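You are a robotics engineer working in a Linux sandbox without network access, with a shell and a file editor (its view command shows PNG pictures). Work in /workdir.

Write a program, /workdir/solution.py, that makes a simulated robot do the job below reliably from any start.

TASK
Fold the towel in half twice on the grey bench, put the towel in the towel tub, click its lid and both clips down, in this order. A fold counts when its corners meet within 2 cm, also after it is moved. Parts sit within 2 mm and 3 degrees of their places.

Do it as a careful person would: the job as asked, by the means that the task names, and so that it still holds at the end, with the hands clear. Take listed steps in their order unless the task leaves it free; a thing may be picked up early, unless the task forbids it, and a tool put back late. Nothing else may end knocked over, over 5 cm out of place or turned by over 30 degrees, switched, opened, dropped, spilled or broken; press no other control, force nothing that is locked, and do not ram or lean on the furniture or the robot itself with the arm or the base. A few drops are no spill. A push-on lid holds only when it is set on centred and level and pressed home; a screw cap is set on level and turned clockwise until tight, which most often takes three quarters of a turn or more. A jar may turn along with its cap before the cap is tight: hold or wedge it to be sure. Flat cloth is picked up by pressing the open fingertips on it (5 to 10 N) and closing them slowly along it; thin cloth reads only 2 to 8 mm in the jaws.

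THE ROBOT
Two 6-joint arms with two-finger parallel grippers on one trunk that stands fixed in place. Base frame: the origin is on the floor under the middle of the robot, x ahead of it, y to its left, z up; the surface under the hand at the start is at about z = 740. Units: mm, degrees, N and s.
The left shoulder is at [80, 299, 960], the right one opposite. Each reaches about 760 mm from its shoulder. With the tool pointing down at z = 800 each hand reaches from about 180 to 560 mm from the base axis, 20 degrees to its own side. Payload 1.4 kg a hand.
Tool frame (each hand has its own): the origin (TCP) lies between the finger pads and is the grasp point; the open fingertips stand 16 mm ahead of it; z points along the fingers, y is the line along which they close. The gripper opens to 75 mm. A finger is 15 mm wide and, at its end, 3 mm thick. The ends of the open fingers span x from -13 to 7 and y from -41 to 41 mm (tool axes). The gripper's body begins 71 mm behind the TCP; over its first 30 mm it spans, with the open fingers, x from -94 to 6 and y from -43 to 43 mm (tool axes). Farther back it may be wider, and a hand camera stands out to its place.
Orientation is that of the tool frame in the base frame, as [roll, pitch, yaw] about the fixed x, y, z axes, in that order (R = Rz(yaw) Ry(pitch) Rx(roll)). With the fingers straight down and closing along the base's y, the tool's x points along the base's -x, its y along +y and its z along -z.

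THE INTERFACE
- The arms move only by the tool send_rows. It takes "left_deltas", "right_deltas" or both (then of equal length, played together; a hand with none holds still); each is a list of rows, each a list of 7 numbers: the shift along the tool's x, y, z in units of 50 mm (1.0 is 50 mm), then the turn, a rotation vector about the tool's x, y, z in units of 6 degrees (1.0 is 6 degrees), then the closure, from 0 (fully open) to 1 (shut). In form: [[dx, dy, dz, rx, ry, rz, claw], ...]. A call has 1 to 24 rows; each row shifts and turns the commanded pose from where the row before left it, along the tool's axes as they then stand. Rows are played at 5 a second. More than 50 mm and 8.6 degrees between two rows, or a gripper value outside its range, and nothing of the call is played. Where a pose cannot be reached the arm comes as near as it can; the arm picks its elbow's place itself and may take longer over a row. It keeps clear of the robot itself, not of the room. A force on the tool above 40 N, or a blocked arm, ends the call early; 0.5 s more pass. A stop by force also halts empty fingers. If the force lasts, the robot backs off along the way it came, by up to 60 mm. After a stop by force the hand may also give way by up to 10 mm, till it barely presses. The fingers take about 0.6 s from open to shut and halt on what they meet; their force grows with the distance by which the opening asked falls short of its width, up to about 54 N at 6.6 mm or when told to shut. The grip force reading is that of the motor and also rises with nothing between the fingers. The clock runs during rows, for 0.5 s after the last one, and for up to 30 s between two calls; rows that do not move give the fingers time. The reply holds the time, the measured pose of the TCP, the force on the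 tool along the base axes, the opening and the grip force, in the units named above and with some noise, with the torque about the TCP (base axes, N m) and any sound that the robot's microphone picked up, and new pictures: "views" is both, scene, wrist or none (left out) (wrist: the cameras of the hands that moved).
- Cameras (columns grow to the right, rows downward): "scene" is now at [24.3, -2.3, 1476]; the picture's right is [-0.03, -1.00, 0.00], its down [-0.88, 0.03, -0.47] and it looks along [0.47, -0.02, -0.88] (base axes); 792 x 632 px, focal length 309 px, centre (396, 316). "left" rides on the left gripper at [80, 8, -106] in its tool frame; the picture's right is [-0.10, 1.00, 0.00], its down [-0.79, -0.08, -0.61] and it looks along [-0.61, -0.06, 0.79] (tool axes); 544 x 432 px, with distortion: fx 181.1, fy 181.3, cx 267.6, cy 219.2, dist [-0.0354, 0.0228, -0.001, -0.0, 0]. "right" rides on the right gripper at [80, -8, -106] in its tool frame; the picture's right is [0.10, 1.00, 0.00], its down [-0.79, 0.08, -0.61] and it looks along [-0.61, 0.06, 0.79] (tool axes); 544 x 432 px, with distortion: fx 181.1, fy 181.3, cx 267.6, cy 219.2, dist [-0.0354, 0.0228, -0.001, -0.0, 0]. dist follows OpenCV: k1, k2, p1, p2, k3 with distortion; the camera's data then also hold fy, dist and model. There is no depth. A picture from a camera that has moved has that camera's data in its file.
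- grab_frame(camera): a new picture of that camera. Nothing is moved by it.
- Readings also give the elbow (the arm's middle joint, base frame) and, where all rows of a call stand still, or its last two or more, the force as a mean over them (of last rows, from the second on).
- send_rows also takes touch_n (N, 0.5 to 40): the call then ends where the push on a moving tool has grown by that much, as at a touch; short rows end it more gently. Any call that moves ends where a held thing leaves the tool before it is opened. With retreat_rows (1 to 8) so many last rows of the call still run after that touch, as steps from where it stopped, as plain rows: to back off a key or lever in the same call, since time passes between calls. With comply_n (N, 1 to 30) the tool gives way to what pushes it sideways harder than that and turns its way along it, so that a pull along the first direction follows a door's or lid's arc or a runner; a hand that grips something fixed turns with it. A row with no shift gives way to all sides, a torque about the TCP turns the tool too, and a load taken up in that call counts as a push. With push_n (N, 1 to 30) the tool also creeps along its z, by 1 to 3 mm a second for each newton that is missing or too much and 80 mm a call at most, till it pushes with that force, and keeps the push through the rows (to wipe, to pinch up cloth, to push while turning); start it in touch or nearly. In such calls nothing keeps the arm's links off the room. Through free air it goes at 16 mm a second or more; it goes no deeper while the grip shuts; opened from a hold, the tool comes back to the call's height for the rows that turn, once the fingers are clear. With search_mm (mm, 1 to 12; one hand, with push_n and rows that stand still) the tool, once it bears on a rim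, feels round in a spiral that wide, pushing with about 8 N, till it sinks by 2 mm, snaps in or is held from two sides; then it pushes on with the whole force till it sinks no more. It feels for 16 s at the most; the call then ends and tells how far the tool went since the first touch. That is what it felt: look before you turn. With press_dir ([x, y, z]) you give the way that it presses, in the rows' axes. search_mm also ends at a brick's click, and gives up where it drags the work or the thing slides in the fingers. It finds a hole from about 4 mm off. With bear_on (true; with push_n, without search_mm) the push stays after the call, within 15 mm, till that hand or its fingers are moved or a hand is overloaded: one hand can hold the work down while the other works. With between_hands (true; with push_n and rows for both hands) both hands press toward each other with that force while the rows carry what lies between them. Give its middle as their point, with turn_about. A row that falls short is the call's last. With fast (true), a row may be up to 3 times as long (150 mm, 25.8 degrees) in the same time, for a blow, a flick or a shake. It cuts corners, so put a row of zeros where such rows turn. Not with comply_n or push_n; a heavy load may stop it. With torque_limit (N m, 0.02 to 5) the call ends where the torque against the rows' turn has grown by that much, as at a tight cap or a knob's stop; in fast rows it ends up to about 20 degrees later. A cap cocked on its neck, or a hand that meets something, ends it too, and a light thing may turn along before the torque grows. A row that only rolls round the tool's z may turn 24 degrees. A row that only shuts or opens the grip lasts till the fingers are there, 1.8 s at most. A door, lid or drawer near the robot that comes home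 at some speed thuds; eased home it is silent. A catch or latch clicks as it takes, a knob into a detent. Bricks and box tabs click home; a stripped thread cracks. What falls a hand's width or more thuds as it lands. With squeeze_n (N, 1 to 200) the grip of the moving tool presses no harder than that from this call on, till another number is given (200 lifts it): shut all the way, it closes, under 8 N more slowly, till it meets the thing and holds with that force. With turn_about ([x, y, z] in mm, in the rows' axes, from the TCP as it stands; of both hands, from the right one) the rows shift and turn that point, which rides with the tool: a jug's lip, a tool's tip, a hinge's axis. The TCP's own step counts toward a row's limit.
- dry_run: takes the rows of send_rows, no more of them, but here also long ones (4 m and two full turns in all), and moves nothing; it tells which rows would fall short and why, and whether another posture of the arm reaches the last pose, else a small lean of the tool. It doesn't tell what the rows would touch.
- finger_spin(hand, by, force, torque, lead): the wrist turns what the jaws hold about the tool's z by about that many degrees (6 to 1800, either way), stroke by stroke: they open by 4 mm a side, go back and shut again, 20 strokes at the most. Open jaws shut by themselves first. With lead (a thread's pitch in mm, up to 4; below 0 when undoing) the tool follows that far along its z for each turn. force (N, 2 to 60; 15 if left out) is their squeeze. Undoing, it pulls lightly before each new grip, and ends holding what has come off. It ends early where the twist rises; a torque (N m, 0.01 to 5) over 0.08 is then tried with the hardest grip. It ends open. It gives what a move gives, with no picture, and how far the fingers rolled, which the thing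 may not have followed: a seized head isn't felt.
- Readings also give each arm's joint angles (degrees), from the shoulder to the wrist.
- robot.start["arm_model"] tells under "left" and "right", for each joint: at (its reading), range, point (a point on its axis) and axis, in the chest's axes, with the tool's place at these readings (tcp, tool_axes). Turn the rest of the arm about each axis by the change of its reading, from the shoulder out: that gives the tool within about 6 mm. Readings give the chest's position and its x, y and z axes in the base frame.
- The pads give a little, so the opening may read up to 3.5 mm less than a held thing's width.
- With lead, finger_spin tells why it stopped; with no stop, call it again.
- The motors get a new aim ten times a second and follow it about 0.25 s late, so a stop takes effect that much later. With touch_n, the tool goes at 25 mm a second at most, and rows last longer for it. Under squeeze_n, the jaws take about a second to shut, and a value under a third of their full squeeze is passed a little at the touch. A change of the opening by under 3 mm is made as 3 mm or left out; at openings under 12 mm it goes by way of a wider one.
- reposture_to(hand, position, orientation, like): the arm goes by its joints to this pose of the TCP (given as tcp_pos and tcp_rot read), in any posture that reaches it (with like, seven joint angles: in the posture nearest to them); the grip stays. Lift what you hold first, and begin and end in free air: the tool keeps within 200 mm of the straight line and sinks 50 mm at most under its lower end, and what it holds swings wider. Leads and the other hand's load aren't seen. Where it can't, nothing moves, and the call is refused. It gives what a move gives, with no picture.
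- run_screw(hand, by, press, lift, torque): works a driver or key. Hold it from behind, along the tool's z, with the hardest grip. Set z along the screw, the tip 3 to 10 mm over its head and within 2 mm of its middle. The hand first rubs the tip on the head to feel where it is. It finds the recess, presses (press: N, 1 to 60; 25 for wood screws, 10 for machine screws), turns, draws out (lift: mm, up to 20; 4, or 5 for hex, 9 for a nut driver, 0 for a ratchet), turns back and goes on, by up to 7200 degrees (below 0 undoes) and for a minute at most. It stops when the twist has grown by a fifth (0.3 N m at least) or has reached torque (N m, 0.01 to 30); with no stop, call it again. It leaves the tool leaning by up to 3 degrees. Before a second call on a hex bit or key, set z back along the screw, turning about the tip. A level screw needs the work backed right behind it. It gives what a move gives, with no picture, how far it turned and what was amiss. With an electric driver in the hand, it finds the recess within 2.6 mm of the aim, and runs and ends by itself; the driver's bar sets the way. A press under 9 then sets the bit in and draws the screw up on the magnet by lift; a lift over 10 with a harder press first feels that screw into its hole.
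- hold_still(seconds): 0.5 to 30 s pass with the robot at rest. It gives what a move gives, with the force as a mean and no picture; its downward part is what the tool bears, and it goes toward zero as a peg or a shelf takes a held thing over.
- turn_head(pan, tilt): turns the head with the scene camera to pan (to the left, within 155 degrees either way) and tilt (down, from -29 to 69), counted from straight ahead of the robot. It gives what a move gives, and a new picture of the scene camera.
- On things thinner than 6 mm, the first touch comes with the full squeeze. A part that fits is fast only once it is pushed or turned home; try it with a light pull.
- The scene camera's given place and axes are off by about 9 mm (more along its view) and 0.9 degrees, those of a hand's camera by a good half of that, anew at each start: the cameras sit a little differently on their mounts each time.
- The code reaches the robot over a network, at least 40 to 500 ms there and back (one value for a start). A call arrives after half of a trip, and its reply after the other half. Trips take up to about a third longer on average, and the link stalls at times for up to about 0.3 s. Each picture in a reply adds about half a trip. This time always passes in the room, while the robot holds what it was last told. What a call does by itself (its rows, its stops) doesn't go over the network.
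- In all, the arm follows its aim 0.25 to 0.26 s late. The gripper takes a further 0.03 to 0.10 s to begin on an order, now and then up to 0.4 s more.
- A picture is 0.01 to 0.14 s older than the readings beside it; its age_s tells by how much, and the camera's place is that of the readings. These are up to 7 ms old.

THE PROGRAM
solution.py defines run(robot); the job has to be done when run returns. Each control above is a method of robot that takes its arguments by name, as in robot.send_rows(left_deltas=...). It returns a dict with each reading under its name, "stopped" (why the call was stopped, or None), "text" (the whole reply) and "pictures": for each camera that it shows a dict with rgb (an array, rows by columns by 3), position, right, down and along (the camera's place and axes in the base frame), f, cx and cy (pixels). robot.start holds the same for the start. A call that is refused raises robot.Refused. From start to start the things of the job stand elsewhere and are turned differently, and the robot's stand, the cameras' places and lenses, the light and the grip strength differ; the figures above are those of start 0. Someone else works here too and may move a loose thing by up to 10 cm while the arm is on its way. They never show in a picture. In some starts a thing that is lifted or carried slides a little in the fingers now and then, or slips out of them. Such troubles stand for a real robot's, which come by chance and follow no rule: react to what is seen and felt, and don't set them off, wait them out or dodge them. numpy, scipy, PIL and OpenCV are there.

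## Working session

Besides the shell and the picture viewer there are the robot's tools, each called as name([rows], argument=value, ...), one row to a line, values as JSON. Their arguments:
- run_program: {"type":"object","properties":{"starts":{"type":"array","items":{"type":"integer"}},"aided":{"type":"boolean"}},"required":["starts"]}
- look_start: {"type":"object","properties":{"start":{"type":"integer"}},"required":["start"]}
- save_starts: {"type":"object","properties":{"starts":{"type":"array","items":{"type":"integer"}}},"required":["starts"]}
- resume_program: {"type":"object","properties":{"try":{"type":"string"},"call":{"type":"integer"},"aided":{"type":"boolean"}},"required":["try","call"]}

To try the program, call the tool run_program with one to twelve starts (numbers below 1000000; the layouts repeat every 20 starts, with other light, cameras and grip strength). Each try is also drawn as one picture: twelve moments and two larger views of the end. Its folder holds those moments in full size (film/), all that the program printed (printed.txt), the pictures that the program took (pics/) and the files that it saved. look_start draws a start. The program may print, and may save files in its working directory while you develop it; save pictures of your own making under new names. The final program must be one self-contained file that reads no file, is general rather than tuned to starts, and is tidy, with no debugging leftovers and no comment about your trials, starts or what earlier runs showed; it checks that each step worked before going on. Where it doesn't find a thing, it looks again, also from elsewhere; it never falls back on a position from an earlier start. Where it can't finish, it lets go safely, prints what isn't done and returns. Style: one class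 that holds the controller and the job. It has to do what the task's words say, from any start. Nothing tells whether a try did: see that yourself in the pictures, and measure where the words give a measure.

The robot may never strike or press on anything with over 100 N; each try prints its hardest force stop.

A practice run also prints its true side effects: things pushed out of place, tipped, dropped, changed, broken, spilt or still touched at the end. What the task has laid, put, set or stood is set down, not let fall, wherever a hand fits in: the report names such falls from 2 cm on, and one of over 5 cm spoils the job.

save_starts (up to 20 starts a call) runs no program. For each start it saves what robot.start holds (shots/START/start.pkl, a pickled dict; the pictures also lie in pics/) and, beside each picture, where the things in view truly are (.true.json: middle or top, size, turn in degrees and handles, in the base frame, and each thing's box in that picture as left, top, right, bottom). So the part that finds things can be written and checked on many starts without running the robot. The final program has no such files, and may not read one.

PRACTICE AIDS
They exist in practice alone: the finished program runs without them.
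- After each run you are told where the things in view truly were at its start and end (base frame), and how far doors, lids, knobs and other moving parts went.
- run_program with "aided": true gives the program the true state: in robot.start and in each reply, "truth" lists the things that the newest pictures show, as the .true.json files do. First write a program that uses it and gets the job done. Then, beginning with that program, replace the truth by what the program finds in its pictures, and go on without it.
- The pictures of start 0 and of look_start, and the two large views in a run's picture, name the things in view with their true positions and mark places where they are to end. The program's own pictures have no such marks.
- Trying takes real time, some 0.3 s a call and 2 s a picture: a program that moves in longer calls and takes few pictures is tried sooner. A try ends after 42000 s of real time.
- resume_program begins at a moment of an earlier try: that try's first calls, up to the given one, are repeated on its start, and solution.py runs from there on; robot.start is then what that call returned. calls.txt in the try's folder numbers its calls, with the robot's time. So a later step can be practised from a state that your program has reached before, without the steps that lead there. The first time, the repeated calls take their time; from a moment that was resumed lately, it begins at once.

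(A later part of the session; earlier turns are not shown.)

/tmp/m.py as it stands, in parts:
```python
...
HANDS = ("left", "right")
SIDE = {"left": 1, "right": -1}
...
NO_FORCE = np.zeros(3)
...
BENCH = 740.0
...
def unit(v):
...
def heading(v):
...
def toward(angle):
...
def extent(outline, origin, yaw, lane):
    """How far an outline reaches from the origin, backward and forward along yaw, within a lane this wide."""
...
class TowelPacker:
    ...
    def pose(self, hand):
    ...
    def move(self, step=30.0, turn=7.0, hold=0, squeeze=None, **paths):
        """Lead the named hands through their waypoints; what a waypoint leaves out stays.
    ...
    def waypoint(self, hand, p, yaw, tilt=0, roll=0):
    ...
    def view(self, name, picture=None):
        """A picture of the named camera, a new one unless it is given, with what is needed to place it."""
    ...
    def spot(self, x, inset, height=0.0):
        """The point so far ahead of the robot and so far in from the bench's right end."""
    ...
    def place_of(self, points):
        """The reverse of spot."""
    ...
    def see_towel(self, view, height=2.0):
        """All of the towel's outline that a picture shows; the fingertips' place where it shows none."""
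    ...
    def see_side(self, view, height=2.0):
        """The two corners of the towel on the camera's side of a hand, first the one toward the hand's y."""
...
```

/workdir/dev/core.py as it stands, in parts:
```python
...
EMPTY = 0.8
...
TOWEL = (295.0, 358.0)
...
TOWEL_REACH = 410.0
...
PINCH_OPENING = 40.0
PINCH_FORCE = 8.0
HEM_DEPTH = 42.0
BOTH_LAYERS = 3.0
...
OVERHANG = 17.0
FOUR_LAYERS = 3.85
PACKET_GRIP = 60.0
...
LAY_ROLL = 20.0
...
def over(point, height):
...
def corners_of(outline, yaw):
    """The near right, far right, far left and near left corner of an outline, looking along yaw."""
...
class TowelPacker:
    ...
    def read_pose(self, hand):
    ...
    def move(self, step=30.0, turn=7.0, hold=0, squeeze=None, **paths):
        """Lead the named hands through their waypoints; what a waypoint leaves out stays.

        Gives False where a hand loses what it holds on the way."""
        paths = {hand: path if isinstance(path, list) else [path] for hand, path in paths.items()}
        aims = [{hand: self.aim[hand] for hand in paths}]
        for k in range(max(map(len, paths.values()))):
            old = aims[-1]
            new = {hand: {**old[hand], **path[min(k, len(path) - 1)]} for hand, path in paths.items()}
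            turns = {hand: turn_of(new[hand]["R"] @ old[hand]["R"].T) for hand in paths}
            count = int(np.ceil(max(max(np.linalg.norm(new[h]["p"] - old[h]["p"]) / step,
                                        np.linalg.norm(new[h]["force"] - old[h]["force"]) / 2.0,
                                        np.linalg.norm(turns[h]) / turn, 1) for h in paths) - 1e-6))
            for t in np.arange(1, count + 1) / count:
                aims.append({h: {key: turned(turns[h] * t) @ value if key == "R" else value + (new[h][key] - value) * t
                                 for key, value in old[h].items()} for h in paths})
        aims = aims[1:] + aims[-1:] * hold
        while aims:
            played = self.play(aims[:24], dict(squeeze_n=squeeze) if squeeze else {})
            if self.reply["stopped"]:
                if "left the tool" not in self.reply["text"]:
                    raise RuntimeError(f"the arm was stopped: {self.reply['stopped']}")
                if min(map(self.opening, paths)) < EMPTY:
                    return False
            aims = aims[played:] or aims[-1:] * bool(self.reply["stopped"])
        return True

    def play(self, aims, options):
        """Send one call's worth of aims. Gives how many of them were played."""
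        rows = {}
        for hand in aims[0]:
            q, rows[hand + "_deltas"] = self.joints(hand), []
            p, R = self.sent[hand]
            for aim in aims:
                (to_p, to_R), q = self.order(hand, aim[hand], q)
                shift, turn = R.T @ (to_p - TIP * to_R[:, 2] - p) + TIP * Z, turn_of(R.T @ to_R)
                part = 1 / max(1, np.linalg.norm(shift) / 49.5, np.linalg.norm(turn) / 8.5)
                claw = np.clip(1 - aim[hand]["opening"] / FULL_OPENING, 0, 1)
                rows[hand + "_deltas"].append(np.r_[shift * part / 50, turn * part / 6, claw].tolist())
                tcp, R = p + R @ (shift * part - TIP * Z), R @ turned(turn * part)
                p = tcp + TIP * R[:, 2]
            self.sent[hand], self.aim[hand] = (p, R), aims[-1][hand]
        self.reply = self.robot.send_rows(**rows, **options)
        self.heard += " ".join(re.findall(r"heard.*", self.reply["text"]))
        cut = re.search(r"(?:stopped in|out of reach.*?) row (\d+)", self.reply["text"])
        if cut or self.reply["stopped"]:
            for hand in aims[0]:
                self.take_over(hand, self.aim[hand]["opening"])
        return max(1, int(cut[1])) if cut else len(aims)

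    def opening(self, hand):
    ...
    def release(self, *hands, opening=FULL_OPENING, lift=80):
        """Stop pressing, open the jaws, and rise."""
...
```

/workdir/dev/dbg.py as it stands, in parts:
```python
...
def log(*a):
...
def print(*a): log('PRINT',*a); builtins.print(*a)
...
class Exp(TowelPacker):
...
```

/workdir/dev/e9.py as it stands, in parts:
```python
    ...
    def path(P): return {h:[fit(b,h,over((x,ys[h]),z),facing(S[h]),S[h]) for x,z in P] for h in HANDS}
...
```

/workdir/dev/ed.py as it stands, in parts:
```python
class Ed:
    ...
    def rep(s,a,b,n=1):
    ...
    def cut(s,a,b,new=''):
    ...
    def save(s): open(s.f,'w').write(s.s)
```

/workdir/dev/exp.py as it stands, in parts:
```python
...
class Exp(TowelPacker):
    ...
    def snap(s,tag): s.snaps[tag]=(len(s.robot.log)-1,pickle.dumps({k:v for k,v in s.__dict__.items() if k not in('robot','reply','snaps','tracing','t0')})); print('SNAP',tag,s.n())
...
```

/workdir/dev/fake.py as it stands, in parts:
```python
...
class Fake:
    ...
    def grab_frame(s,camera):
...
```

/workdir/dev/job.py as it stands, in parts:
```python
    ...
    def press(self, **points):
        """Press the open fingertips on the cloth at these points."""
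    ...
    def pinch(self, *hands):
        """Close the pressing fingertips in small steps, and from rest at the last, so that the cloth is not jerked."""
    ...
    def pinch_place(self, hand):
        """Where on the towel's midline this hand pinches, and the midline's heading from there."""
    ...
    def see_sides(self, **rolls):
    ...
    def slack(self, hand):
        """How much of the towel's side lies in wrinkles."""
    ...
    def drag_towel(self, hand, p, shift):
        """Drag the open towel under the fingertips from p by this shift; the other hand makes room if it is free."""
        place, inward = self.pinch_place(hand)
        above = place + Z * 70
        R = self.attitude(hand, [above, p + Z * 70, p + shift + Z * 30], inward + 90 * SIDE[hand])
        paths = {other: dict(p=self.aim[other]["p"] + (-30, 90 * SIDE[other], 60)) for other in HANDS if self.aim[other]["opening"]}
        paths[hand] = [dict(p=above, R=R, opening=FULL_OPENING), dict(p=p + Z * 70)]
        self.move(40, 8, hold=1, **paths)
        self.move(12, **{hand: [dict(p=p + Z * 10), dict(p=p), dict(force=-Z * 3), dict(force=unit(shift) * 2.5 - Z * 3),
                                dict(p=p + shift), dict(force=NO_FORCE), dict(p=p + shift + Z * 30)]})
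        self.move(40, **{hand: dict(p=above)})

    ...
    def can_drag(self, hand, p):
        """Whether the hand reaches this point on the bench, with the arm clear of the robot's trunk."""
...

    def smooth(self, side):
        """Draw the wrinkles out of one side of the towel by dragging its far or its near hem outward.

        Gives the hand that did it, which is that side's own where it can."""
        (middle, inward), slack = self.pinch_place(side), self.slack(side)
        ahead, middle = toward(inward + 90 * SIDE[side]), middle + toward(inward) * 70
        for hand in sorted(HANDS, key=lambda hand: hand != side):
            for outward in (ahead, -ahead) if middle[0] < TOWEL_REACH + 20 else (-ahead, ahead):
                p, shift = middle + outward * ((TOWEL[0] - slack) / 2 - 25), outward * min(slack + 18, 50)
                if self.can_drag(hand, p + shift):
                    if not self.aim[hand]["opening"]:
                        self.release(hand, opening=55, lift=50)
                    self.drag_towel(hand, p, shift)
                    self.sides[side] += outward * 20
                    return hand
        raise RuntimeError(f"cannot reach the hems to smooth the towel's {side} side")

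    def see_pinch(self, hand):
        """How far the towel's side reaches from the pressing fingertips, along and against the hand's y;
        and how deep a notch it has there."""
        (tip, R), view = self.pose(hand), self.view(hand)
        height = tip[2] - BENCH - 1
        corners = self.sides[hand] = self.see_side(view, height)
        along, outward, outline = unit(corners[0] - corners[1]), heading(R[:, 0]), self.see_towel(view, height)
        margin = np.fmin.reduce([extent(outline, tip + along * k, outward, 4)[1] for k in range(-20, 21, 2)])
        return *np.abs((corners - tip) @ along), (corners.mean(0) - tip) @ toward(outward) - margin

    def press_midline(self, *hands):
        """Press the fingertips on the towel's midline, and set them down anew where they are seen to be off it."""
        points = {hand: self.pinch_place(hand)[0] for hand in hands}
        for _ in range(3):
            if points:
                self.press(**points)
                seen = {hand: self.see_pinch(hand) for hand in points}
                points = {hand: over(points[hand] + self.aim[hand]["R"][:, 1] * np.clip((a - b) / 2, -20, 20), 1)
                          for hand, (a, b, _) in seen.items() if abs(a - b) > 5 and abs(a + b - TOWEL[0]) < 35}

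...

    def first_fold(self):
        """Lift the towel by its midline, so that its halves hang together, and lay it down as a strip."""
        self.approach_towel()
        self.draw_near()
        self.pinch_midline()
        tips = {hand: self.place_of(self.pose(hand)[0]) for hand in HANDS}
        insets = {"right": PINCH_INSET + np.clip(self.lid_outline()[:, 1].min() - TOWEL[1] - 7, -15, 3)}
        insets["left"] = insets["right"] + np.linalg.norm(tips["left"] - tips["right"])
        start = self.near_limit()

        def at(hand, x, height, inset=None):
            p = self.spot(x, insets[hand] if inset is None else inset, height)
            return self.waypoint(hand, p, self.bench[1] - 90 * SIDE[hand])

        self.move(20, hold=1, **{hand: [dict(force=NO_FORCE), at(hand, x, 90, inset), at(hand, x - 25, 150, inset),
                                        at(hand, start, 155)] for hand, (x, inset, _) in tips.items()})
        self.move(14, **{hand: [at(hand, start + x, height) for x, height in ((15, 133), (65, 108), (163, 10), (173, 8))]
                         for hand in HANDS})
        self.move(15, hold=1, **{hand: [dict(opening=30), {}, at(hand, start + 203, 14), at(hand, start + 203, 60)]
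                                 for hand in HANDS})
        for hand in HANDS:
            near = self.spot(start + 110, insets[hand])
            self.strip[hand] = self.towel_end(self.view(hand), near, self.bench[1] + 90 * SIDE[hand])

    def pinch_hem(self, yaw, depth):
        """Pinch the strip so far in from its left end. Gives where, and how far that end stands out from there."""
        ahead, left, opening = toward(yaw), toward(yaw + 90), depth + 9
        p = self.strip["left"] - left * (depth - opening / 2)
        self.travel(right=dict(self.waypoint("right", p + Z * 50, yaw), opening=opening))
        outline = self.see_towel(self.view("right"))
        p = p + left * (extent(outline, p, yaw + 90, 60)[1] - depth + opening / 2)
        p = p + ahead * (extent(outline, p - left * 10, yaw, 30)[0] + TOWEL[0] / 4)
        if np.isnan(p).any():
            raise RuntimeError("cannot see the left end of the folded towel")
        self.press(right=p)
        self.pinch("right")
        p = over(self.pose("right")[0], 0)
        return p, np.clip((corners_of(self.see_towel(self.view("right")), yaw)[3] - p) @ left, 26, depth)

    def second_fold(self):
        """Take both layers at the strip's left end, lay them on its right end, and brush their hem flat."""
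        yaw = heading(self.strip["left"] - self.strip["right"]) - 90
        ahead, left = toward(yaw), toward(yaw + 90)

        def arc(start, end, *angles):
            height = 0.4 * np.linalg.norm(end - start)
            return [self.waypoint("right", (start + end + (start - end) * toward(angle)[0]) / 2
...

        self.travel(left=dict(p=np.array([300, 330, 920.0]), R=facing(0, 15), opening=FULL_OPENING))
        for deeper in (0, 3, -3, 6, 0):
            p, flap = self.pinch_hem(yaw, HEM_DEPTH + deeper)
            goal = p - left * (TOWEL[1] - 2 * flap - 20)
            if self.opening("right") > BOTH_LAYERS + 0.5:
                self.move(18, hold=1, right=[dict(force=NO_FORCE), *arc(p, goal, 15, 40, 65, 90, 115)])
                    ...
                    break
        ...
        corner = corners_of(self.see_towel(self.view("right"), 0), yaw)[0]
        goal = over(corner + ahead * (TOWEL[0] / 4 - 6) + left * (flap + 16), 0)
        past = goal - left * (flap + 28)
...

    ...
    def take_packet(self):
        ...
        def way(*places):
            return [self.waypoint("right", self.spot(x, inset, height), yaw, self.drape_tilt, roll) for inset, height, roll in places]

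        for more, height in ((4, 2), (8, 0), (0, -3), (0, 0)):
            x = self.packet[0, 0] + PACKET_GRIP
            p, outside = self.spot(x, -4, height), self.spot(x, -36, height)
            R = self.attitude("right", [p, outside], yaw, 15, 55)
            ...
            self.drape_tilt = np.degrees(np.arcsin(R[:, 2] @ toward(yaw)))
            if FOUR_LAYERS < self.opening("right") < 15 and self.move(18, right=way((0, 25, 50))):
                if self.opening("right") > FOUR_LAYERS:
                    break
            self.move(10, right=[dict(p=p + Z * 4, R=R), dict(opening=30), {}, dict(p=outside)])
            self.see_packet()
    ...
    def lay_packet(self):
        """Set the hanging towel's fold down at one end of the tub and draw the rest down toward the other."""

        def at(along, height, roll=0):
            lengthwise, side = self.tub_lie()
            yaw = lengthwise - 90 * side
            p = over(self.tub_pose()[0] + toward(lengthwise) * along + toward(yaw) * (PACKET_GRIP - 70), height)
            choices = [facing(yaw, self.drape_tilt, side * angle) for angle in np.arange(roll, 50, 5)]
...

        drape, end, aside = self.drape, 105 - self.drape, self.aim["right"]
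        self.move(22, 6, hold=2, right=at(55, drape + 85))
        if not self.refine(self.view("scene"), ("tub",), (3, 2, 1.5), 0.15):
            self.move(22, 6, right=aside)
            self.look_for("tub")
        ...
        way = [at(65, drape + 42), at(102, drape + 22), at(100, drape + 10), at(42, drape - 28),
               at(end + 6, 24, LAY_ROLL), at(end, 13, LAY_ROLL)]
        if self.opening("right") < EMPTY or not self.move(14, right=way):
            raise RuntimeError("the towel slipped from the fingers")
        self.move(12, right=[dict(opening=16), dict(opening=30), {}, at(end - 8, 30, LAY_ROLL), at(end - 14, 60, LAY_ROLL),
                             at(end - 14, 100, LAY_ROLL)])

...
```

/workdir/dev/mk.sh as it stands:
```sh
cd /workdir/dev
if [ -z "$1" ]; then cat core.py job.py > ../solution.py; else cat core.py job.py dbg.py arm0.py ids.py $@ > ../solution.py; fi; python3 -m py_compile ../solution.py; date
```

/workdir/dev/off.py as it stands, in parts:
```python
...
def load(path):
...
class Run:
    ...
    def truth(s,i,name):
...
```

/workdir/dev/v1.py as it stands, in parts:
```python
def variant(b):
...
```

View /workdir/pics/z.png

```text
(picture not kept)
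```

```bash
cd /workdir/dev && cat > f6.py <<'E'
import sys,re,glob,os; sys.path.insert(0,'/workdir/dev')
from off import *
import matplotlib; 
os.system('cat /workdir/dev/core.py /workdir/dev/job.py > /tmp/m.py'); S=load('/tmp/m.py'); globals().update({k:v for k,v in vars(S).items() if not k.startswith('__')})
E
sed -i '/matplotlib/d' f6.py; cat >> f6.py <<'E'
from PIL import Image,ImageDraw
im=Image.new('RGB',(1400,520),'white'); D=ImageDraw.Draw(im); out={h:[] for h in HANDS}
for b in sys.argv[1:]:
  for d in sorted(glob.glob(f'/workdir/runs/{b}_start*'),key=lambda d:int(d.split('start')[1])):
    R=Run(S,d.split('/')[-1]); B=R.b; txt=open(d+'/log.txt').read(); s=d.split('start')[1]
    ff=[int(m) for m in re.findall(r'#(\d+) t\d+ r\d+ first_fold ',txt)]
    if len(ff)<3: continue
    for n,h in enumerate(HANDS):
        i=max(i for i in range(ff[0]) if R.L[i][0]=='grab_frame' and R.L[i][1]['camera']==h)
        B.__dict__.update(pickle.loads(R.snaps[max(k for k in R.snaps if k<i)])); view=R.view(i); tip,A=B.pose(h); height=tip[2]-BENCH-1
        c=B.see_side(view,height); along=unit(c[0]-c[1]); outward=heading(np.cross(along,Z)*np.sign(np.cross(along,Z)@A[:,0])); o=B.see_towel(view,height)
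        K=np.arange(-100,101,2); dev=(c.mean(0)-tip)@toward(outward)-np.array([extent(o,tip+along*k,outward,4)[1] for k in K])
        out[h].append('%s:%.0f/%.0f/%.0f'%(s,(c.mean(0)-tip)@toward(outward),np.nanmax(dev[abs(K)<=20]),np.nanmax(dev[abs(K)>20])))
        D.line([(350+700*n+3.3*k,400-10*v) for k,v in zip(K,dev) if np.isfinite(v)],fill='red' if (s,h) in(('32','left'),('52','right')) else 'grey')
for v in(0,10,20): D.line([(0,400-10*v),(1400,400-10*v)],fill='blue')
im.save('/workdir/pics/z.png')
for h in HANDS: print(h,*out[h])
E
python3 f6.py 018 019 020
```

```text
left 22:41/9/10 23:40/11/11 25:40/8/8 27:35/1/10 28:42/8/11 29:38/9/8 30:43/7/9 33:41/9/11 34:41/8/10 36:39/7/8 39:41/10/7 20:42/7/5 21:44/7/7 23:42/11/9 24:43/9/12 26:43/7/9 30:41/8/8 31:32/12/11 32:45/32/20 35:41/13/12 37:41/2/3 38:42/9/8 39:44/7/8 41:44/7/10 42:43/8/10 43:41/10/10 47:42/7/18 49:50/14/6 50:44/8/10 51:41/10/7 52:40/5/6 55:42/12/9 57:42/2/4 58:41/11/10 59:43/7/10
right 22:39/5/4 23:41/7/9 25:41/6/8 27:39/5/4 28:40/4/4 29:39/6/7 30:40/4/5 33:40/4/4 34:40/5/4 36:40/5/5 39:36/7/5 20:42/5/5 21:41/5/5 23:40/7/5 24:41/5/8 26:43/6/5 30:44/10/12 31:39/6/4 32:38/4/4 35:39/6/7 37:41/6/8 38:39/7/8 39:41/6/5 41:43/7/5 42:40/5/5 43:41/6/8 47:41/5/3 49:38/5/6 50:40/6/6 51:40/8/8 52:43/10/11 55:41/7/8 57:39/5/7 58:37/6/6 59:40/6/8
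```

View /workdir/pics/z.png

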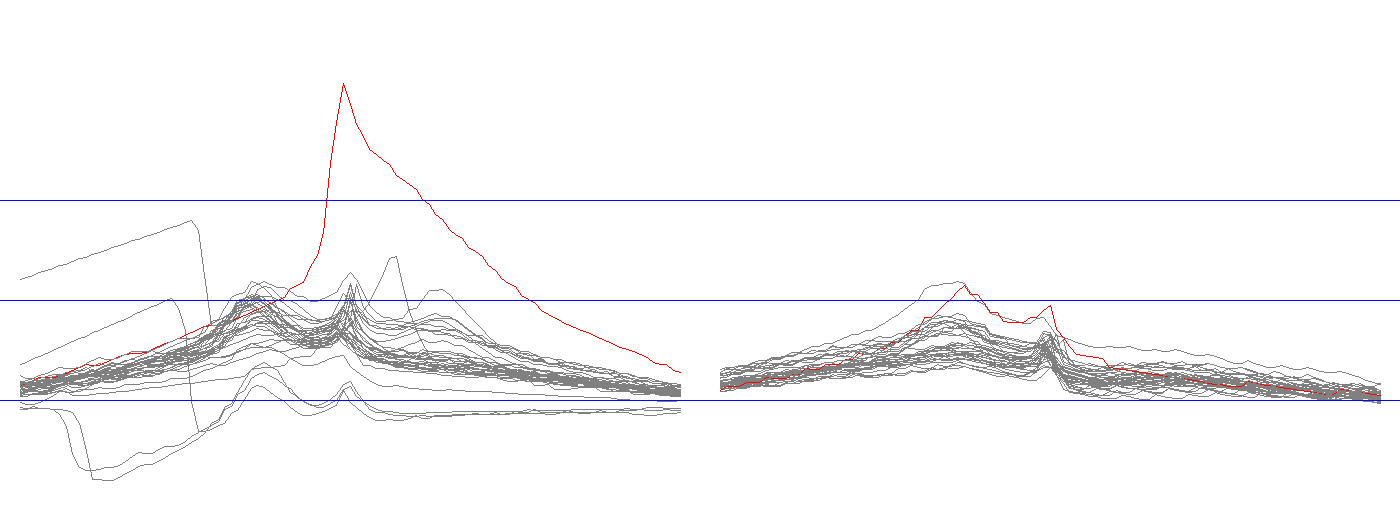

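```bash
cd /workdir/dev && cat v2.py; head -12 v3.py | cut -c1-200; cat r1.py | head -14; sed -n 16,24p ../runs/020_start52/calls.txt | cut -c1-100; cat smoke2.py
```

```text
def variant(b):
    global SLIDE_FORCE,PACKET_SQUEEZE,SWEEP,OVERHANG
    Exp.EXTRA={'take_packet':['right'],'lay_packet':['right'],'fold_strip':['right'],'slide_packet':['right']}
    A,B,C=(0,16,30),(8,20,0),(8,22,15)
    SWEEP,SLIDE_FORCE,PACKET_SQUEEZE,OVERHANG={1:(B,4,5,18),3:(C,2,12,18),4:(A,7,5,18),5:(B,7,200,18),6:(C,4,3,22),8:(A,2,12,22),9:(B,2,5,22),10:(C,7,200,22),11:(B,4,12,18),14:(C,4,5,22)}[which(b)]
    def stop(s): raise RuntimeError('enough')
    Exp.put_lid_on=stop; Exp.give_up=lambda s:0
def trials(s):
    rng=np.random.default_rng(which(s)+100); s.survey()
    corners=corners_of(s.see_towel(s.tracing[0]),0)
    C={'right':corners[:2],'left':corners[[3,2]]}
    def frame(): 
        m={h:over(C[h].mean(0),1) for h in HANDS}; return m,heading(m['left']-m['right'])-90
    def look(first=False):
        m,yaw=frame()
        s.travel(**{h:{**s.waypoint(h,m[h]+toward(yaw-90*SIDE[h])*42+Z*50,yaw-90*SIDE[h]),'opening':40} for h in HANDS})
        V={h:s.view(h) for h in HANDS}
        if first: [s.refine(v,('towel',),(25,15,8,4,2),.15) for v in V.values()]
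        for h in HANDS: C[h]=see(V[h],yaw)
from core import *
import pickle
from vis import things
class Rb: start=pickle.load(open('/workdir/shots/0/start.pkl','rb'))
b=TowelPacker(Rb())
def lean(*a):
    try: return b.leaning(*a)
    except Failed: return 99
if __name__=='__main__':
  for s in range(20):
    th=things(s); c=np.array(th['towel']['own_corners']); g=(c[2]+c[3])/2-Y*30; t=np.array(th['towel tub']['centre']); a=wrapped(th['towel tub']['yaw'],90)
    print(s,g[:2],lean('left',[g],-90,-90),lean('left',[g+Z*70],-90,-90),'tub',t[:2],a,[lean('left',[over(t+toward(a+90)*y,z)],a,a) for y,z in ((-100,240),(-90,180),(70,30),(90,180),(-70,30))])
16 35.6 s grab_frame
17 42.4 s send_rows
18 42.6 s grab_frame
19 43.0 s grab_frame
20 47.3 s send_rows
21 51.5 s send_rows
22 54.5 s send_rows
23 54.8 s grab_frame
24 55.1 s grab_frame
# run the built solution.py against a kinematic fake that serves recorded pictures; stops after a few calls
import sys,os,pickle,numpy as np
sys.path.insert(0,'/workdir/dev'); from off import load
os.makedirs('/tmp/sm',exist_ok=True); os.chdir('/tmp/sm'); os.system('rm -f log.txt')
L=pickle.load(open('/workdir/runs/013_start1/log.pkl','rb'))[0]
class R:
    class Refused(Exception): pass
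    start=L[0][2]; i=0
    def __getattr__(s,n):
        def f(**k):
            s.i+=1
            if s.i>12 or L[s.i][0]!=n: raise KeyboardInterrupt(f'smoke ok up to call {s.i}')
            return L[s.i][2]
        return f
S=load('/workdir/solution.py')
if len(sys.argv)>1: S.which=lambda b:int(sys.argv[1])
try: S.run(R())
except KeyboardInterrupt as e: print(e)
```

```bash
cd /workdir/dev && cat > res.py <<'E'
# res.py RUN CALL trial.py : debug build that restores the controller's state at that call and runs trial(s)
import sys,pickle,base64,zlib,os
run,call,f=sys.argv[1],int(sys.argv[2]),sys.argv[3]
L,snaps=pickle.load(open(f'/workdir/runs/{run}/log.pkl','rb')); k=max(k for k in snaps if k<=call)
open('/tmp/snap.py','w').write("import base64,zlib\nSNAP=%r\ndef variant(b):\n    b.__dict__.update(pickle.loads(zlib.decompress(base64.b64decode(SNAP)))); Exp.run=trial\n"%base64.b64encode(zlib.compress(snaps[k])))
os.system(f'sh /workdir/dev/mk.sh {f} /tmp/snap.py')
E
cat > t1.py <<'E'
def trial(s):
    tips={h:s.place_of(s.pose(h)[0]) for h in HANDS}
    def at(h,dx,height,dy=0): return s.waypoint(h,s.spot(tips[h][0]+dx,tips[h][1]+dy,height),s.bench[1]-90*SIDE[h])
    def show(n):
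        s.robot.grab_frame(camera='right'); c=np.array(s.robot.truth['towel']['own_corners']); log('T',n,c[0]-s.pose('right')[0],c[1]-s.pose('right')[0],c[2]-c[3])
    s.move(20,**{h:[dict(force=NO_FORCE),at(h,0,30)] for h in HANDS}); show(30)
    s.move(20,**{h:at(h,0,60) for h in HANDS}); show(60)
    s.move(20,**{h:at(h,0,90) for h in HANDS}); show(90)
    s.move(20,**{h:at(h,0,120) for h in HANDS}); show(120)
    s.move(20,**{h:at(h,0,165) for h in HANDS}); show(165)
    s.move(20,hold=1,**{h:at(h,0,165,3*SIDE[h]) for h in HANDS}); show('stretch')
    s.move(45,hold=1,**{h:[at(h,x,165) for x in(30,-15,30,0)] for h in HANDS}); show('shake')
E
python3 res.py 020_start52 19 t1.py
```

```text
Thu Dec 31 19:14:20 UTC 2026
```

resume_program(try="020_start52", call=19, aided=true)

```text
start 52: the program ran to its end; ended at 55 s after 15 calls; force stops 0; side effects: hand towel is still touched; picture: runs/021_start52/film.png
truly, at the start (base frame, mm): towel middle [360.0, -105.0, 742.0], its own corners [[204.0, -270.0, 743.0], [483.0, -292.0, 741.0], [522.0, 57.0, 741.0], [228.0, 82.0, 741.0]], 94% lying open; grey bench top [469.0, 350.0, 740.0], turned -90.0 degrees; towel tub top [602.0, 313.0, 744.0], turned -81.0 degrees; towel tub middle [602.0, 313.0, 769.0], turned -81.0 degrees; blue tub lid middle [350.0, 229.0, 758.0], turned -92.0 degrees; left tub clip middle [355.0, 362.0, 754.0], turned to 99.9 degrees (shut 0.0, open 100.0); right tub clip middle [345.0, 97.0, 754.0], turned to 99.9 degrees (shut 0.0, open 100.0); crumpled t-shirt middle [372.0, 545.0, 770.0], its own corners (two of the hem, then the upper outer ends) [[295.0, 565.0, 742.0], [361.0, 516.0, 744.0], [360.0, 459.0, 741.0], [317.0, 634.0, 741.0]], the middle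 of its top edge [471.0, 520.0, 749.0], 18% lying open
truly, at the end (base frame, mm): towel middle [381.0, -116.0, 836.0], its own corners [[391.0, -293.0, 768.0], [418.0, -272.0, 773.0], [380.0, 59.0, 764.0], [363.0, 56.0, 766.0]], 12% lying open; grey bench top [469.0, 350.0, 740.0], turned -90.0 degrees; towel tub top [602.0, 313.0, 744.0], turned -81.0 degrees; towel tub middle [602.0, 313.0, 769.0], turned -81.0 degrees; blue tub lid middle [350.0, 229.0, 758.0], turned -92.0 degrees; right tub clip middle [345.0, 97.0, 754.0], turned to 99.9 degrees (shut 0.0, open 100.0); left tub clip middle [355.0, 362.0, 754.0], turned to 99.9 degrees (shut 0.0, open 100.0)
truly, parts that move: left tub clip turns from 0 (shut) to 100 (open) degrees: 99.9 at the start, 99.9 to 99.9 on the way, 99.9 at the end; right tub clip turns from 0 (shut) to 100 (open) degrees: 99.9 at the start, 99.9 to 99.9 on the way, 99.9 at the end
```

```bash
cd /workdir/dev; grep '^T' ../runs/021_start52/log.txt; python3 pm.py 4 170,60,400,280 1.6 021/52:2,4,6,8,10,12,14
```

```text
T 30 [-119.2  -37.5  -25.6] [126.8 -34.5 -27.6] [259.   2.   0.]
T 60 [-106.8  -34.2  -54.8] [111.2 -32.2 -56.8] [224.   0.   0.]
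T 90 [-87.4 -34.1 -84.7] [ 84.6 -29.1 -85.7] [175.  -1.   0.]
T 120 [ -52.9  -37.2 -114.7] [  45.1  -19.2 -115.7] [107.   0.   0.]
T 165 [  26.5  -32.5 -131.6] [  45.5   -3.5 -130.6] [10.  5.  1.]
T stretch [  15.3  -34.9 -133.6] [  53.3   -4.9 -127.6] [15.  4.  0.]
T shake [  34.4  -33.3 -130.5] [  63.4   -7.3 -124.5] [3. 4. 0.]
```

View /workdir/pics/z.png

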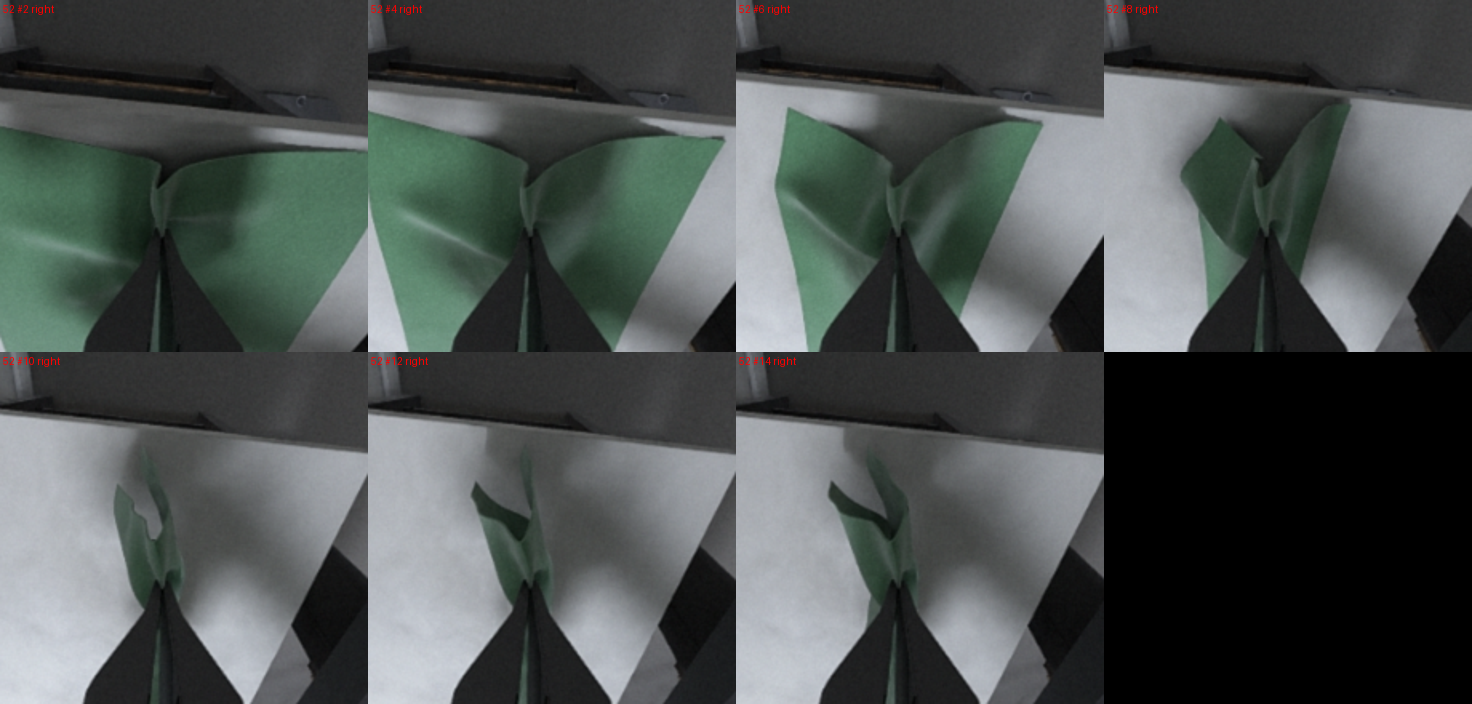

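```bash
cd /workdir/dev && python3 - <<'E'
import pickle,numpy as np
from scipy.spatial.transform import Rotation as Ro
L=pickle.load(open('/workdir/runs/020_start49/log.pkl','rb'))[0]
r=L[31][2]; p=np.array(r['right_tcp_pos']); R=Ro.from_euler('xyz',r['right_tcp_rot'],degrees=True).as_matrix()
for i in(33,34,35):
    for d in L[i][1]['right_deltas']:
        p=p+R@np.array(d[:3])*50; R=R@Ro.from_rotvec(np.radians(np.array(d[3:6])*6)).as_matrix()
    print(i,np.round(p-L[i][2]['right_tcp_pos'],1))
E
cat ed.py; cat mock.py | cut -c1-220
```

```text
33 [-0.1 -0.1  3.7]
34 [ 4.1 -0.9  0. ]
35 [ 1.6 -0.2  5.5]
class Ed:
    def __init__(s,f): s.f='/workdir/dev/'+f; s.s=open(s.f).read()
    def rep(s,a,b,n=1):
        assert a in s.s,a
        s.s=s.s.replace(a,b,n); return s
    def cut(s,a,b,new=''):
        i=s.s.index(a); j=s.s.index(b,i+1) if b else len(s.s); s.s=s.s[:i]+new+s.s[j:]; return s
    def save(s): open(s.f,'w').write(s.s)
# kinematic robot + idealised perception: catches logic and reach errors
import sys,json,os,traceback
from off import *
from scipy.spatial.transform import Rotation as Rot
os.system('cat /workdir/dev/core.py /workdir/dev/job.py > /tmp/m.py'); S=load('/tmp/m.py'); globals().update({k:v for k,v in vars(S).items() if not k.startswith('__')})
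S.STIFFNESS=S.STIFFNESS*1e3
def poly(c): return np.concatenate([np.linspace(c[i],c[(i+1)%4],200) for i in range(4)])
class Fake:
    class Refused(Exception): pass
    def __init__(s,n):
        s.start=pickle.load(open(f'/workdir/shots/{n}/start.pkl','rb')); s.r=dict(s.start); s.notes=[]
    def note(s,t):
        f=sys._getframe(1)
        while f.f_code.co_name in('send_rows','play','move','travel'): f=f.f_back
        if not s.notes or s.notes[-1][0]!=(f.f_code.co_name,t[:6]): s.notes.append(((f.f_code.co_name,t[:6]),t))
    def send_rows(s,**k):
        r=dict(s.r); r['text']=''; r['stopped']=None; b=s.b; P={}
        for h in HANDS:
            p=np.array(r[h+'_tcp_pos']); R=Rot.from_euler('xyz',r[h+'_tcp_rot'],degrees=True).as_matrix(); q=np.array(r[h+'_joint angles'])[JOINTS]; P[h]=[]
            for row in k.get(h+'_deltas',[]):
                assert np.isfinite(row).all()
                p=p+R@row[:3]*50; R=R@turned(np.array(row[3:6])*6); r[h+'_opening']=max(b.thick[h],75*(1-row[6])); q0=q; q,e=b.inverse(h,p+16*R[:,2],R,q); n=len(k[h+'_deltas'])
                if e>1 or q[2]<17 or q[2]>165: s.note(f'reach {h} {p} {q} {e:.0f}')
                if np.abs(q-q0).max()>30: s.note(f'jump {h} {p} {q-q0}')
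                t,_,pts,_=b.forward(h,q); ch=[*pts[1:5],t,p+R@[90,0,-115]]; P[h].append(np.concatenate([np.linspace(u,v,5) for u,v in zip(ch,ch[1:])]))
                if min(x[0] for x in ch[2:])<200 and p[2]<900: s.note(f'stand {h} {p}')
            if not P[h]: t,_,pts,_=b.forward(h,q); ch=[*pts[1:5],t,p+R@[90,0,-115]]; P[h]=[np.concatenate([np.linspace(u,v,5) for u,v in zip(ch,ch[1:])])]*24
            r[h+'_tcp_pos']=p.tolist(); r[h+'_tcp_rot']=Rot.from_matrix(R).as_euler('xyz',degrees=True).tolist(); r[h+'_joint angles']=np.insert(q,2,0).tolist()
        d=min(np.linalg.norm(u[:,None]-v,axis=2).min() for u,v in zip(P['left'],P['right']))
        if d<130: s.note(f'arms {d:.0f}')
        if min(b.aim[h]['force'][2] for h in HANDS)<-10: r['text']='heard: snap click'
        r['t']+=n*.2+.7; s.r=r; return r
class M(TowelPacker):
    def __init__(s,n):
        f=Fake(n); super().__init__(f); f.b=s; s.thick={'left':2,'right':2}
        T={x['name']:x for x in json.load(open(f'/workdir/shots/{n}/pics/000_scene.true.json'))['things']}
        s.c=np.array(T['towel']['own_corners']); s.ye=T['grey bench']['top'][1]-650; s.wall=T['grey bench']['top'][0]+280
        s.W={k:[np.array([*T[m]['centre'][:2],740.]),turned(Z*T[m]['yaw'])] for k,m in(('lid','blue tub lid'),('tub','towel tub'))}; s.att={}; s.tub0=s.W['tub']; s.on=False
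    def view(s,name,picture=None): return dict(name=name,p=np.zeros(3))
    def sync(s,k):
        p,R=s.W[k]; s.state[s.slots[k]]=(*p[:2],heading(R[:,0])) if k=='tub' else (*(p-Z*740),0,0,heading(R[:,0])); return .5
    def find_lid(s,v,*a): return s.sync('lid')
    def find_tub(s,v): return s.sync('tub')
    def find_towel(s,v): s.tracing=v,0,0; return True
    def refine(s,v,things,*a): [s.sync(k) for k in things if k!='towel']; return .5
    def find_bench_end(s,v,near): s.bench=np.array([400,s.ye,740.]),0.; return True
    def see_towel(s,v,height=2): return poly(s.c)
    def smooth(s,h):
        a=s.sides[h].copy(); r=super().smooth(h); s.c[1]=s.c[0]+s.c[2]-s.c[3]; s.c=s.c+(s.sides[h]-a)[0]; return r
    def rect(s,x0,x1,y0,y1): s.c=np.array([(x0,y0,741),(x1,y0,741),(x1,y1,741),(x0,y1,741.)])
    def play(s,aims,o):
        f=sys._getframe(2); name=f.f_code.co_name; was={h:s.aim[h]['opening'] for h in HANDS}; before=s.pose('right')[0]
        if name=='take_handle': s.thick['left']=15
        n=super().play(aims,o); tip,R=s.pose('left')
        for k,(a,A) in s.att.items(): s.W[k]=[tip+R@a,R@A]
        if s.aim['left']['opening']>0: s.att={}
        elif was['left']>0: s.att={k:(R.T@(s.W[k][0]-tip),R.T@s.W[k][1]) for k in {'take_tub':['tub'],'take_handle':['lid']+['tub']*s.on}.get(name,[])}
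        if name=='set_lid' and 'snap' in s.heard: s.on=True; s.att['tub']=(R.T@(s.W['tub'][0]-tip),R.T@s.W['tub'][1]); s.robot.note('lid %s %.0f'%(s.W['lid'][0]-s.W['tub'][0],wrapped(heading(s.W['lid'][1][:,0])-heading(s
        if was['right']==0 and s.aim['right']['opening']>0:
            x,y,_=before
            if name in('first_fold','lay_strip'): s.rect(x-137,x+11,y-40,y+318); s.thick['right']=4.5
            if name=='second_fold': s.c[2:,1]-=176
            if name=='lay_packet': x,y,_=s.W['tub'][0]; s.rect(x-70,x+70,y-70,y+70); s.robot.note('T*%s tilt %.0f/%.0f'%(s.W['tub'][0][:2].round(),s.drape_tilt,np.degrees(np.arcsin(-s.aim['right']['R'][2,0]))))
        if name=='slide_packet' and any(a['right']['force'].any() for a in aims): s.c[:,1]+=s.pose('right')[0][1]-before[1]
        return n
for n in map(int,sys.argv[1:]) if sys.argv[1:] else range(20):
    S.print=lambda *a:a[0].startswith('The towel lies') or print(*a)
    b=M(n)
    try: b.run()
    except Exception: print(traceback.format_exc()); break
    print(n,'t%.0f'%b.reply['t'],'home',(b.W['tub'][0]-b.tub0[0])[:2].round(),'%.0f'%wrapped(heading(b.W['tub'][1][:,0])-heading(b.tub0[1][:,0]),360),[k[0]+': '+t for k,t in b.robot.notes])
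```

```bash
cd /workdir/dev && python3 - <<'E'
from ed import Ed
c=Ed('core.py')
c.rep('''        Gives False where a hand loses what it holds on the way."""''','''        Gives False where a hand loses what it holds on the way, or presses too hard."""''')
c.rep('''            if self.reply["stopped"]:
                if "left the tool" not in self.reply["text"]:
                    raise RuntimeError(f"the arm was stopped: {self.reply['stopped']}")
                if min(map(self.opening, paths)) < EMPTY:
                    return False
''','''            if "left the tool" in self.reply["text"]:
                if min(map(self.opening, paths)) < EMPTY:
                    return False
            elif self.reply["stopped"]:
                if any(aim["force"].any() for aim in aims[played - 1].values()):
                    return False
                raise RuntimeError(f"the arm was stopped: {self.reply['stopped']}")
''')
c.rep('''        if cut or self.reply["stopped"]:
            for hand in aims[0]:
''','''        if self.reply["stopped"]:
            self.sent = {hand: self.read_pose(hand) for hand in HANDS}
        if cut or self.reply["stopped"]:
            for hand in aims[0]:
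''')
c.rep('HEM_DEPTH = 42.0','HEM_DEPTH = 38.0\nLONGEST_FLAP = 37.0')
c.rep('FOUR_LAYERS = 3.85','FOUR_LAYERS = (3.85, 7.5)')
c.save()
j=Ed('job.py')
j.rep('''        """Drag the open towel under the fingertips from p by this shift; the other hand makes room if it is free."""''','''        """Drag the open towel under the fingertips from p by this shift, while the other hand makes room."""''')
j.rep(''' for other in HANDS if self.aim[other]["opening"]}''',''' for other in HANDS}''')
j.cut('    def smooth(','    def see_pinch(','''    def smooth(self, side):
        """Draw the wrinkles out of one side of the towel by dragging its far or its near hem outward."""
        (middle, inward), slack = self.pinch_place(side), self.slack(side)
        ahead, middle = toward(inward + 90 * SIDE[side]), middle + toward(inward) * 70
        for hand in sorted(HANDS, key=lambda hand: hand != side):
            for outward in (ahead, -ahead) if middle[0] < TOWEL_REACH + 20 else (-ahead, ahead):
                p, shift = middle + outward * ((TOWEL[0] - slack) / 2 - 25), outward * min(slack + 18, 50)
                if self.can_drag(hand, p + shift):
                    self.drag_towel(hand, p, shift)
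                    self.sides[side] += outward * 20
                    return
        raise RuntimeError(f"cannot reach the hems to smooth the towel's {side} side")

''')
j.cut('    def press_midline(','    def first_fold(','''    def press_midline(self):
        """Press the fingertips on the towel's midline, and set them down anew where they are seen to be off it."""
        points = {hand: self.pinch_place(hand)[0] for hand in HANDS}
        for _ in range(3):
            if points:
                self.press(**points)
                seen = {hand: self.see_pinch(hand) for hand in points}
                points = {hand: over(points[hand] + self.aim[hand]["R"][:, 1] * np.clip((a - b) / 2, -20, 20), 1)
                          for hand, (a, b, _) in seen.items() if abs(a - b) > 5 and abs(a + b - TOWEL[0]) < 35}

    def pinch_midline(self):
        """Pinch up the towel half way along its left and its right side, in pleats that run straight to the hem.

        A hand that gathers too much of one half has dragged it with the lower fingertip: it is rolled the other way."""
        rolls = dict.fromkeys(HANDS, 0.0)
        for _ in range(8):
            for _ in range(3):
                side = max(HANDS, key=self.slack)
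                if self.slack(side) > 9:
                    self.smooth(side)
                    self.see_sides(**rolls)
            self.press_midline()
            self.pinch(*HANDS)
            neat = True
            for hand in HANDS:
                shortest = TOWEL[0] - self.slack(hand) - PINCH_OPENING + 2
                a, b, notch = self.see_pinch(hand)
                if self.opening(hand) < EMPTY or a + b < shortest or abs(a - b) > 11 or notch > 19:
                    rolls[hand], neat = rolls[hand] / 2 - 1.5 * np.sign(a - b), False
            if neat:
                return
            self.release(*HANDS, opening=55, lift=50)
            self.see_sides(**rolls)
        raise RuntimeError("cannot pinch up the middle of the towel")

''')
j.rep('''        return p, np.clip((corners_of(self.see_towel(self.view("right")), yaw)[3] - p) @ left, 26, depth)''','''        return p, max(26, (corners_of(self.see_towel(self.view("right")), yaw)[3] - p) @ left)''')
j.rep('for deeper in (0, 3, -3, 6, 0):','for deeper in (0, -2, 3, 0, 6):')
j.rep('''            if self.opening("right") > BOTH_LAYERS + 0.5:''','''            if self.opening("right") > BOTH_LAYERS + 0.5 and flap < LONGEST_FLAP:''')
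j.rep('(TOWEL[0] / 4 - 6) + left * (flap + 16)','(TOWEL[0] / 4 - 4) + left * (flap + 13)')
j.rep('''            return [self.waypoint("right", self.spot(x, inset, height), yaw, self.drape_tilt, roll) for inset, height, roll in places]
''','''            return [self.waypoint("right", self.spot(x, inset, height), yaw, self.drape_tilt, roll) for inset, height, roll in places]

        def holds_all():
            return FOUR_LAYERS[0] < self.opening("right") < FOUR_LAYERS[1]
''')
j.rep('''            if FOUR_LAYERS < self.opening("right") < 15 and self.move(18, right=way((0, 25, 50))):
                if self.opening("right") > FOUR_LAYERS:
                    break
''','''            if holds_all() and self.move(18, right=way((0, 25, 50))) and holds_all():
                break
''')
j.rep('''        def at(along, height, roll=0):''','''        def at(along, height, roll=0, aside=0):''')
j.rep('toward(yaw) * (PACKET_GRIP - 70), height)','toward(yaw) * (PACKET_GRIP - 80 + aside), height)')
j.rep('drape, end, aside = self.drape','drape, end, clear = self.drape').rep('right=aside)','right=clear)')
j.rep('''               at(end + 6, 24, LAY_ROLL), at(end, 13, LAY_ROLL)]''','''               at(end + 6, 24, LAY_ROLL, 4), at(end, 13, LAY_ROLL, 16)]''')
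j.rep('''        self.move(12, right=[dict(opening=16), dict(opening=30), {}, at(end - 8, 30, LAY_ROLL), at(end - 14, 60, LAY_ROLL),
                             at(end - 14, 100, LAY_ROLL)])''','''        self.move(12, right=[dict(opening=16), dict(opening=30), {}]
                  + [at(end - back, height, LAY_ROLL, 16) for back, height in ((8, 30), (14, 60), (14, 100))])''')
j.save()
E
cat > t2.py <<'E'
def trial(s):
    Exp.EXTRA={'lay_packet':['right']}; s.lay_packet(); s.robot.grab_frame(camera='right'); c=np.array(s.robot.truth['towel']['own_corners']); print(*(c[[1,3,2]]-c[0]))
E
python3 res.py 020_start55 57 t2.py
```

```text
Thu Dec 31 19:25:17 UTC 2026
```

resume_program(try="020_start55", call=57, aided=true)

```text
start 55: the program ran to its end; ended at 159 s after 11 calls; force stops 0; side effects: none; picture: runs/022_start55/film.png
truly, at the start (base frame, mm): towel middle [518.0, -155.0, 742.0], its own corners [[375.0, -332.0, 743.0], [656.0, -332.0, 741.0], [667.0, 20.0, 741.0], [372.0, 21.0, 741.0]], 94% lying open; grey bench top [569.0, 300.0, 740.0], turned -90.0 degrees; towel tub top [696.0, 251.0, 744.0], turned 6.0 degrees; towel tub middle [696.0, 251.0, 769.0], turned 6.0 degrees; blue tub lid middle [429.0, 185.0, 758.0], turned -84.0 degrees; left tub clip middle [416.0, 316.0, 754.0], turned to 99.9 degrees (shut 0.0, open 100.0); right tub clip middle [442.0, 53.0, 754.0], turned to 99.9 degrees (shut 0.0, open 100.0); crumpled t-shirt middle [472.0, 495.0, 770.0], its own corners (two of the hem, then the upper outer ends) [[395.0, 515.0, 742.0], [461.0, 466.0, 744.0], [460.0, 409.0, 741.0], [417.0, 584.0, 741.0]], the middle of its top edge [571.0, 470.0, 749.0], 18% lying open
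truly, at the end (base frame, mm): towel middle [461.0, -97.0, 750.0], its own corners [[383.0, -161.0, 759.0], [386.0, -153.0, 763.0], [377.0, -155.0, 745.0], [379.0, -157.0, 747.0]], 26% lying open; grey bench top [569.0, 300.0, 740.0], turned -90.0 degrees; towel tub top [454.0, -93.0, 744.0], turned 1.0 degrees; towel tub middle [454.0, -93.0, 769.0], turned 1.0 degrees; blue tub lid middle [429.0, 185.0, 758.0], turned -84.0 degrees; right tub clip middle [442.0, 53.0, 754.0], turned to 99.9 degrees (shut 0.0, open 100.0); crumpled t-shirt middle [472.0, 495.0, 770.0], its own corners (two of the hem, then the upper outer ends) [[395.0, 515.0, 742.0], [461.0, 466.0, 744.0], [460.0, 409.0, 741.0], [417.0, 584.0, 741.0]], the middle of its top edge [571.0, 470.0, 749.0], 18% lying open; left tub clip middle [416.0, 316.0, 754.0], turned to 99.9 degrees (shut 0.0, open 100.0); folded orange t-shirt middle [472.0, 785.0, 771.0], turned -89.0 degrees; folded orange t-shirt middle [481.0, 778.0, 750.0], turned -91.0 degrees
truly, parts that move: left tub clip turns from 0 (shut) to 100 (open) degrees: 99.9 at the start, 99.9 to 99.9 on the way, 99.9 at the end; right tub clip turns from 0 (shut) to 100 (open) degrees: 99.9 at the start, 99.9 to 99.9 on the way, 99.9 at the end
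[3. 8. 4.] [ -4.   4. -12.] [ -6.   6. -14.]
```

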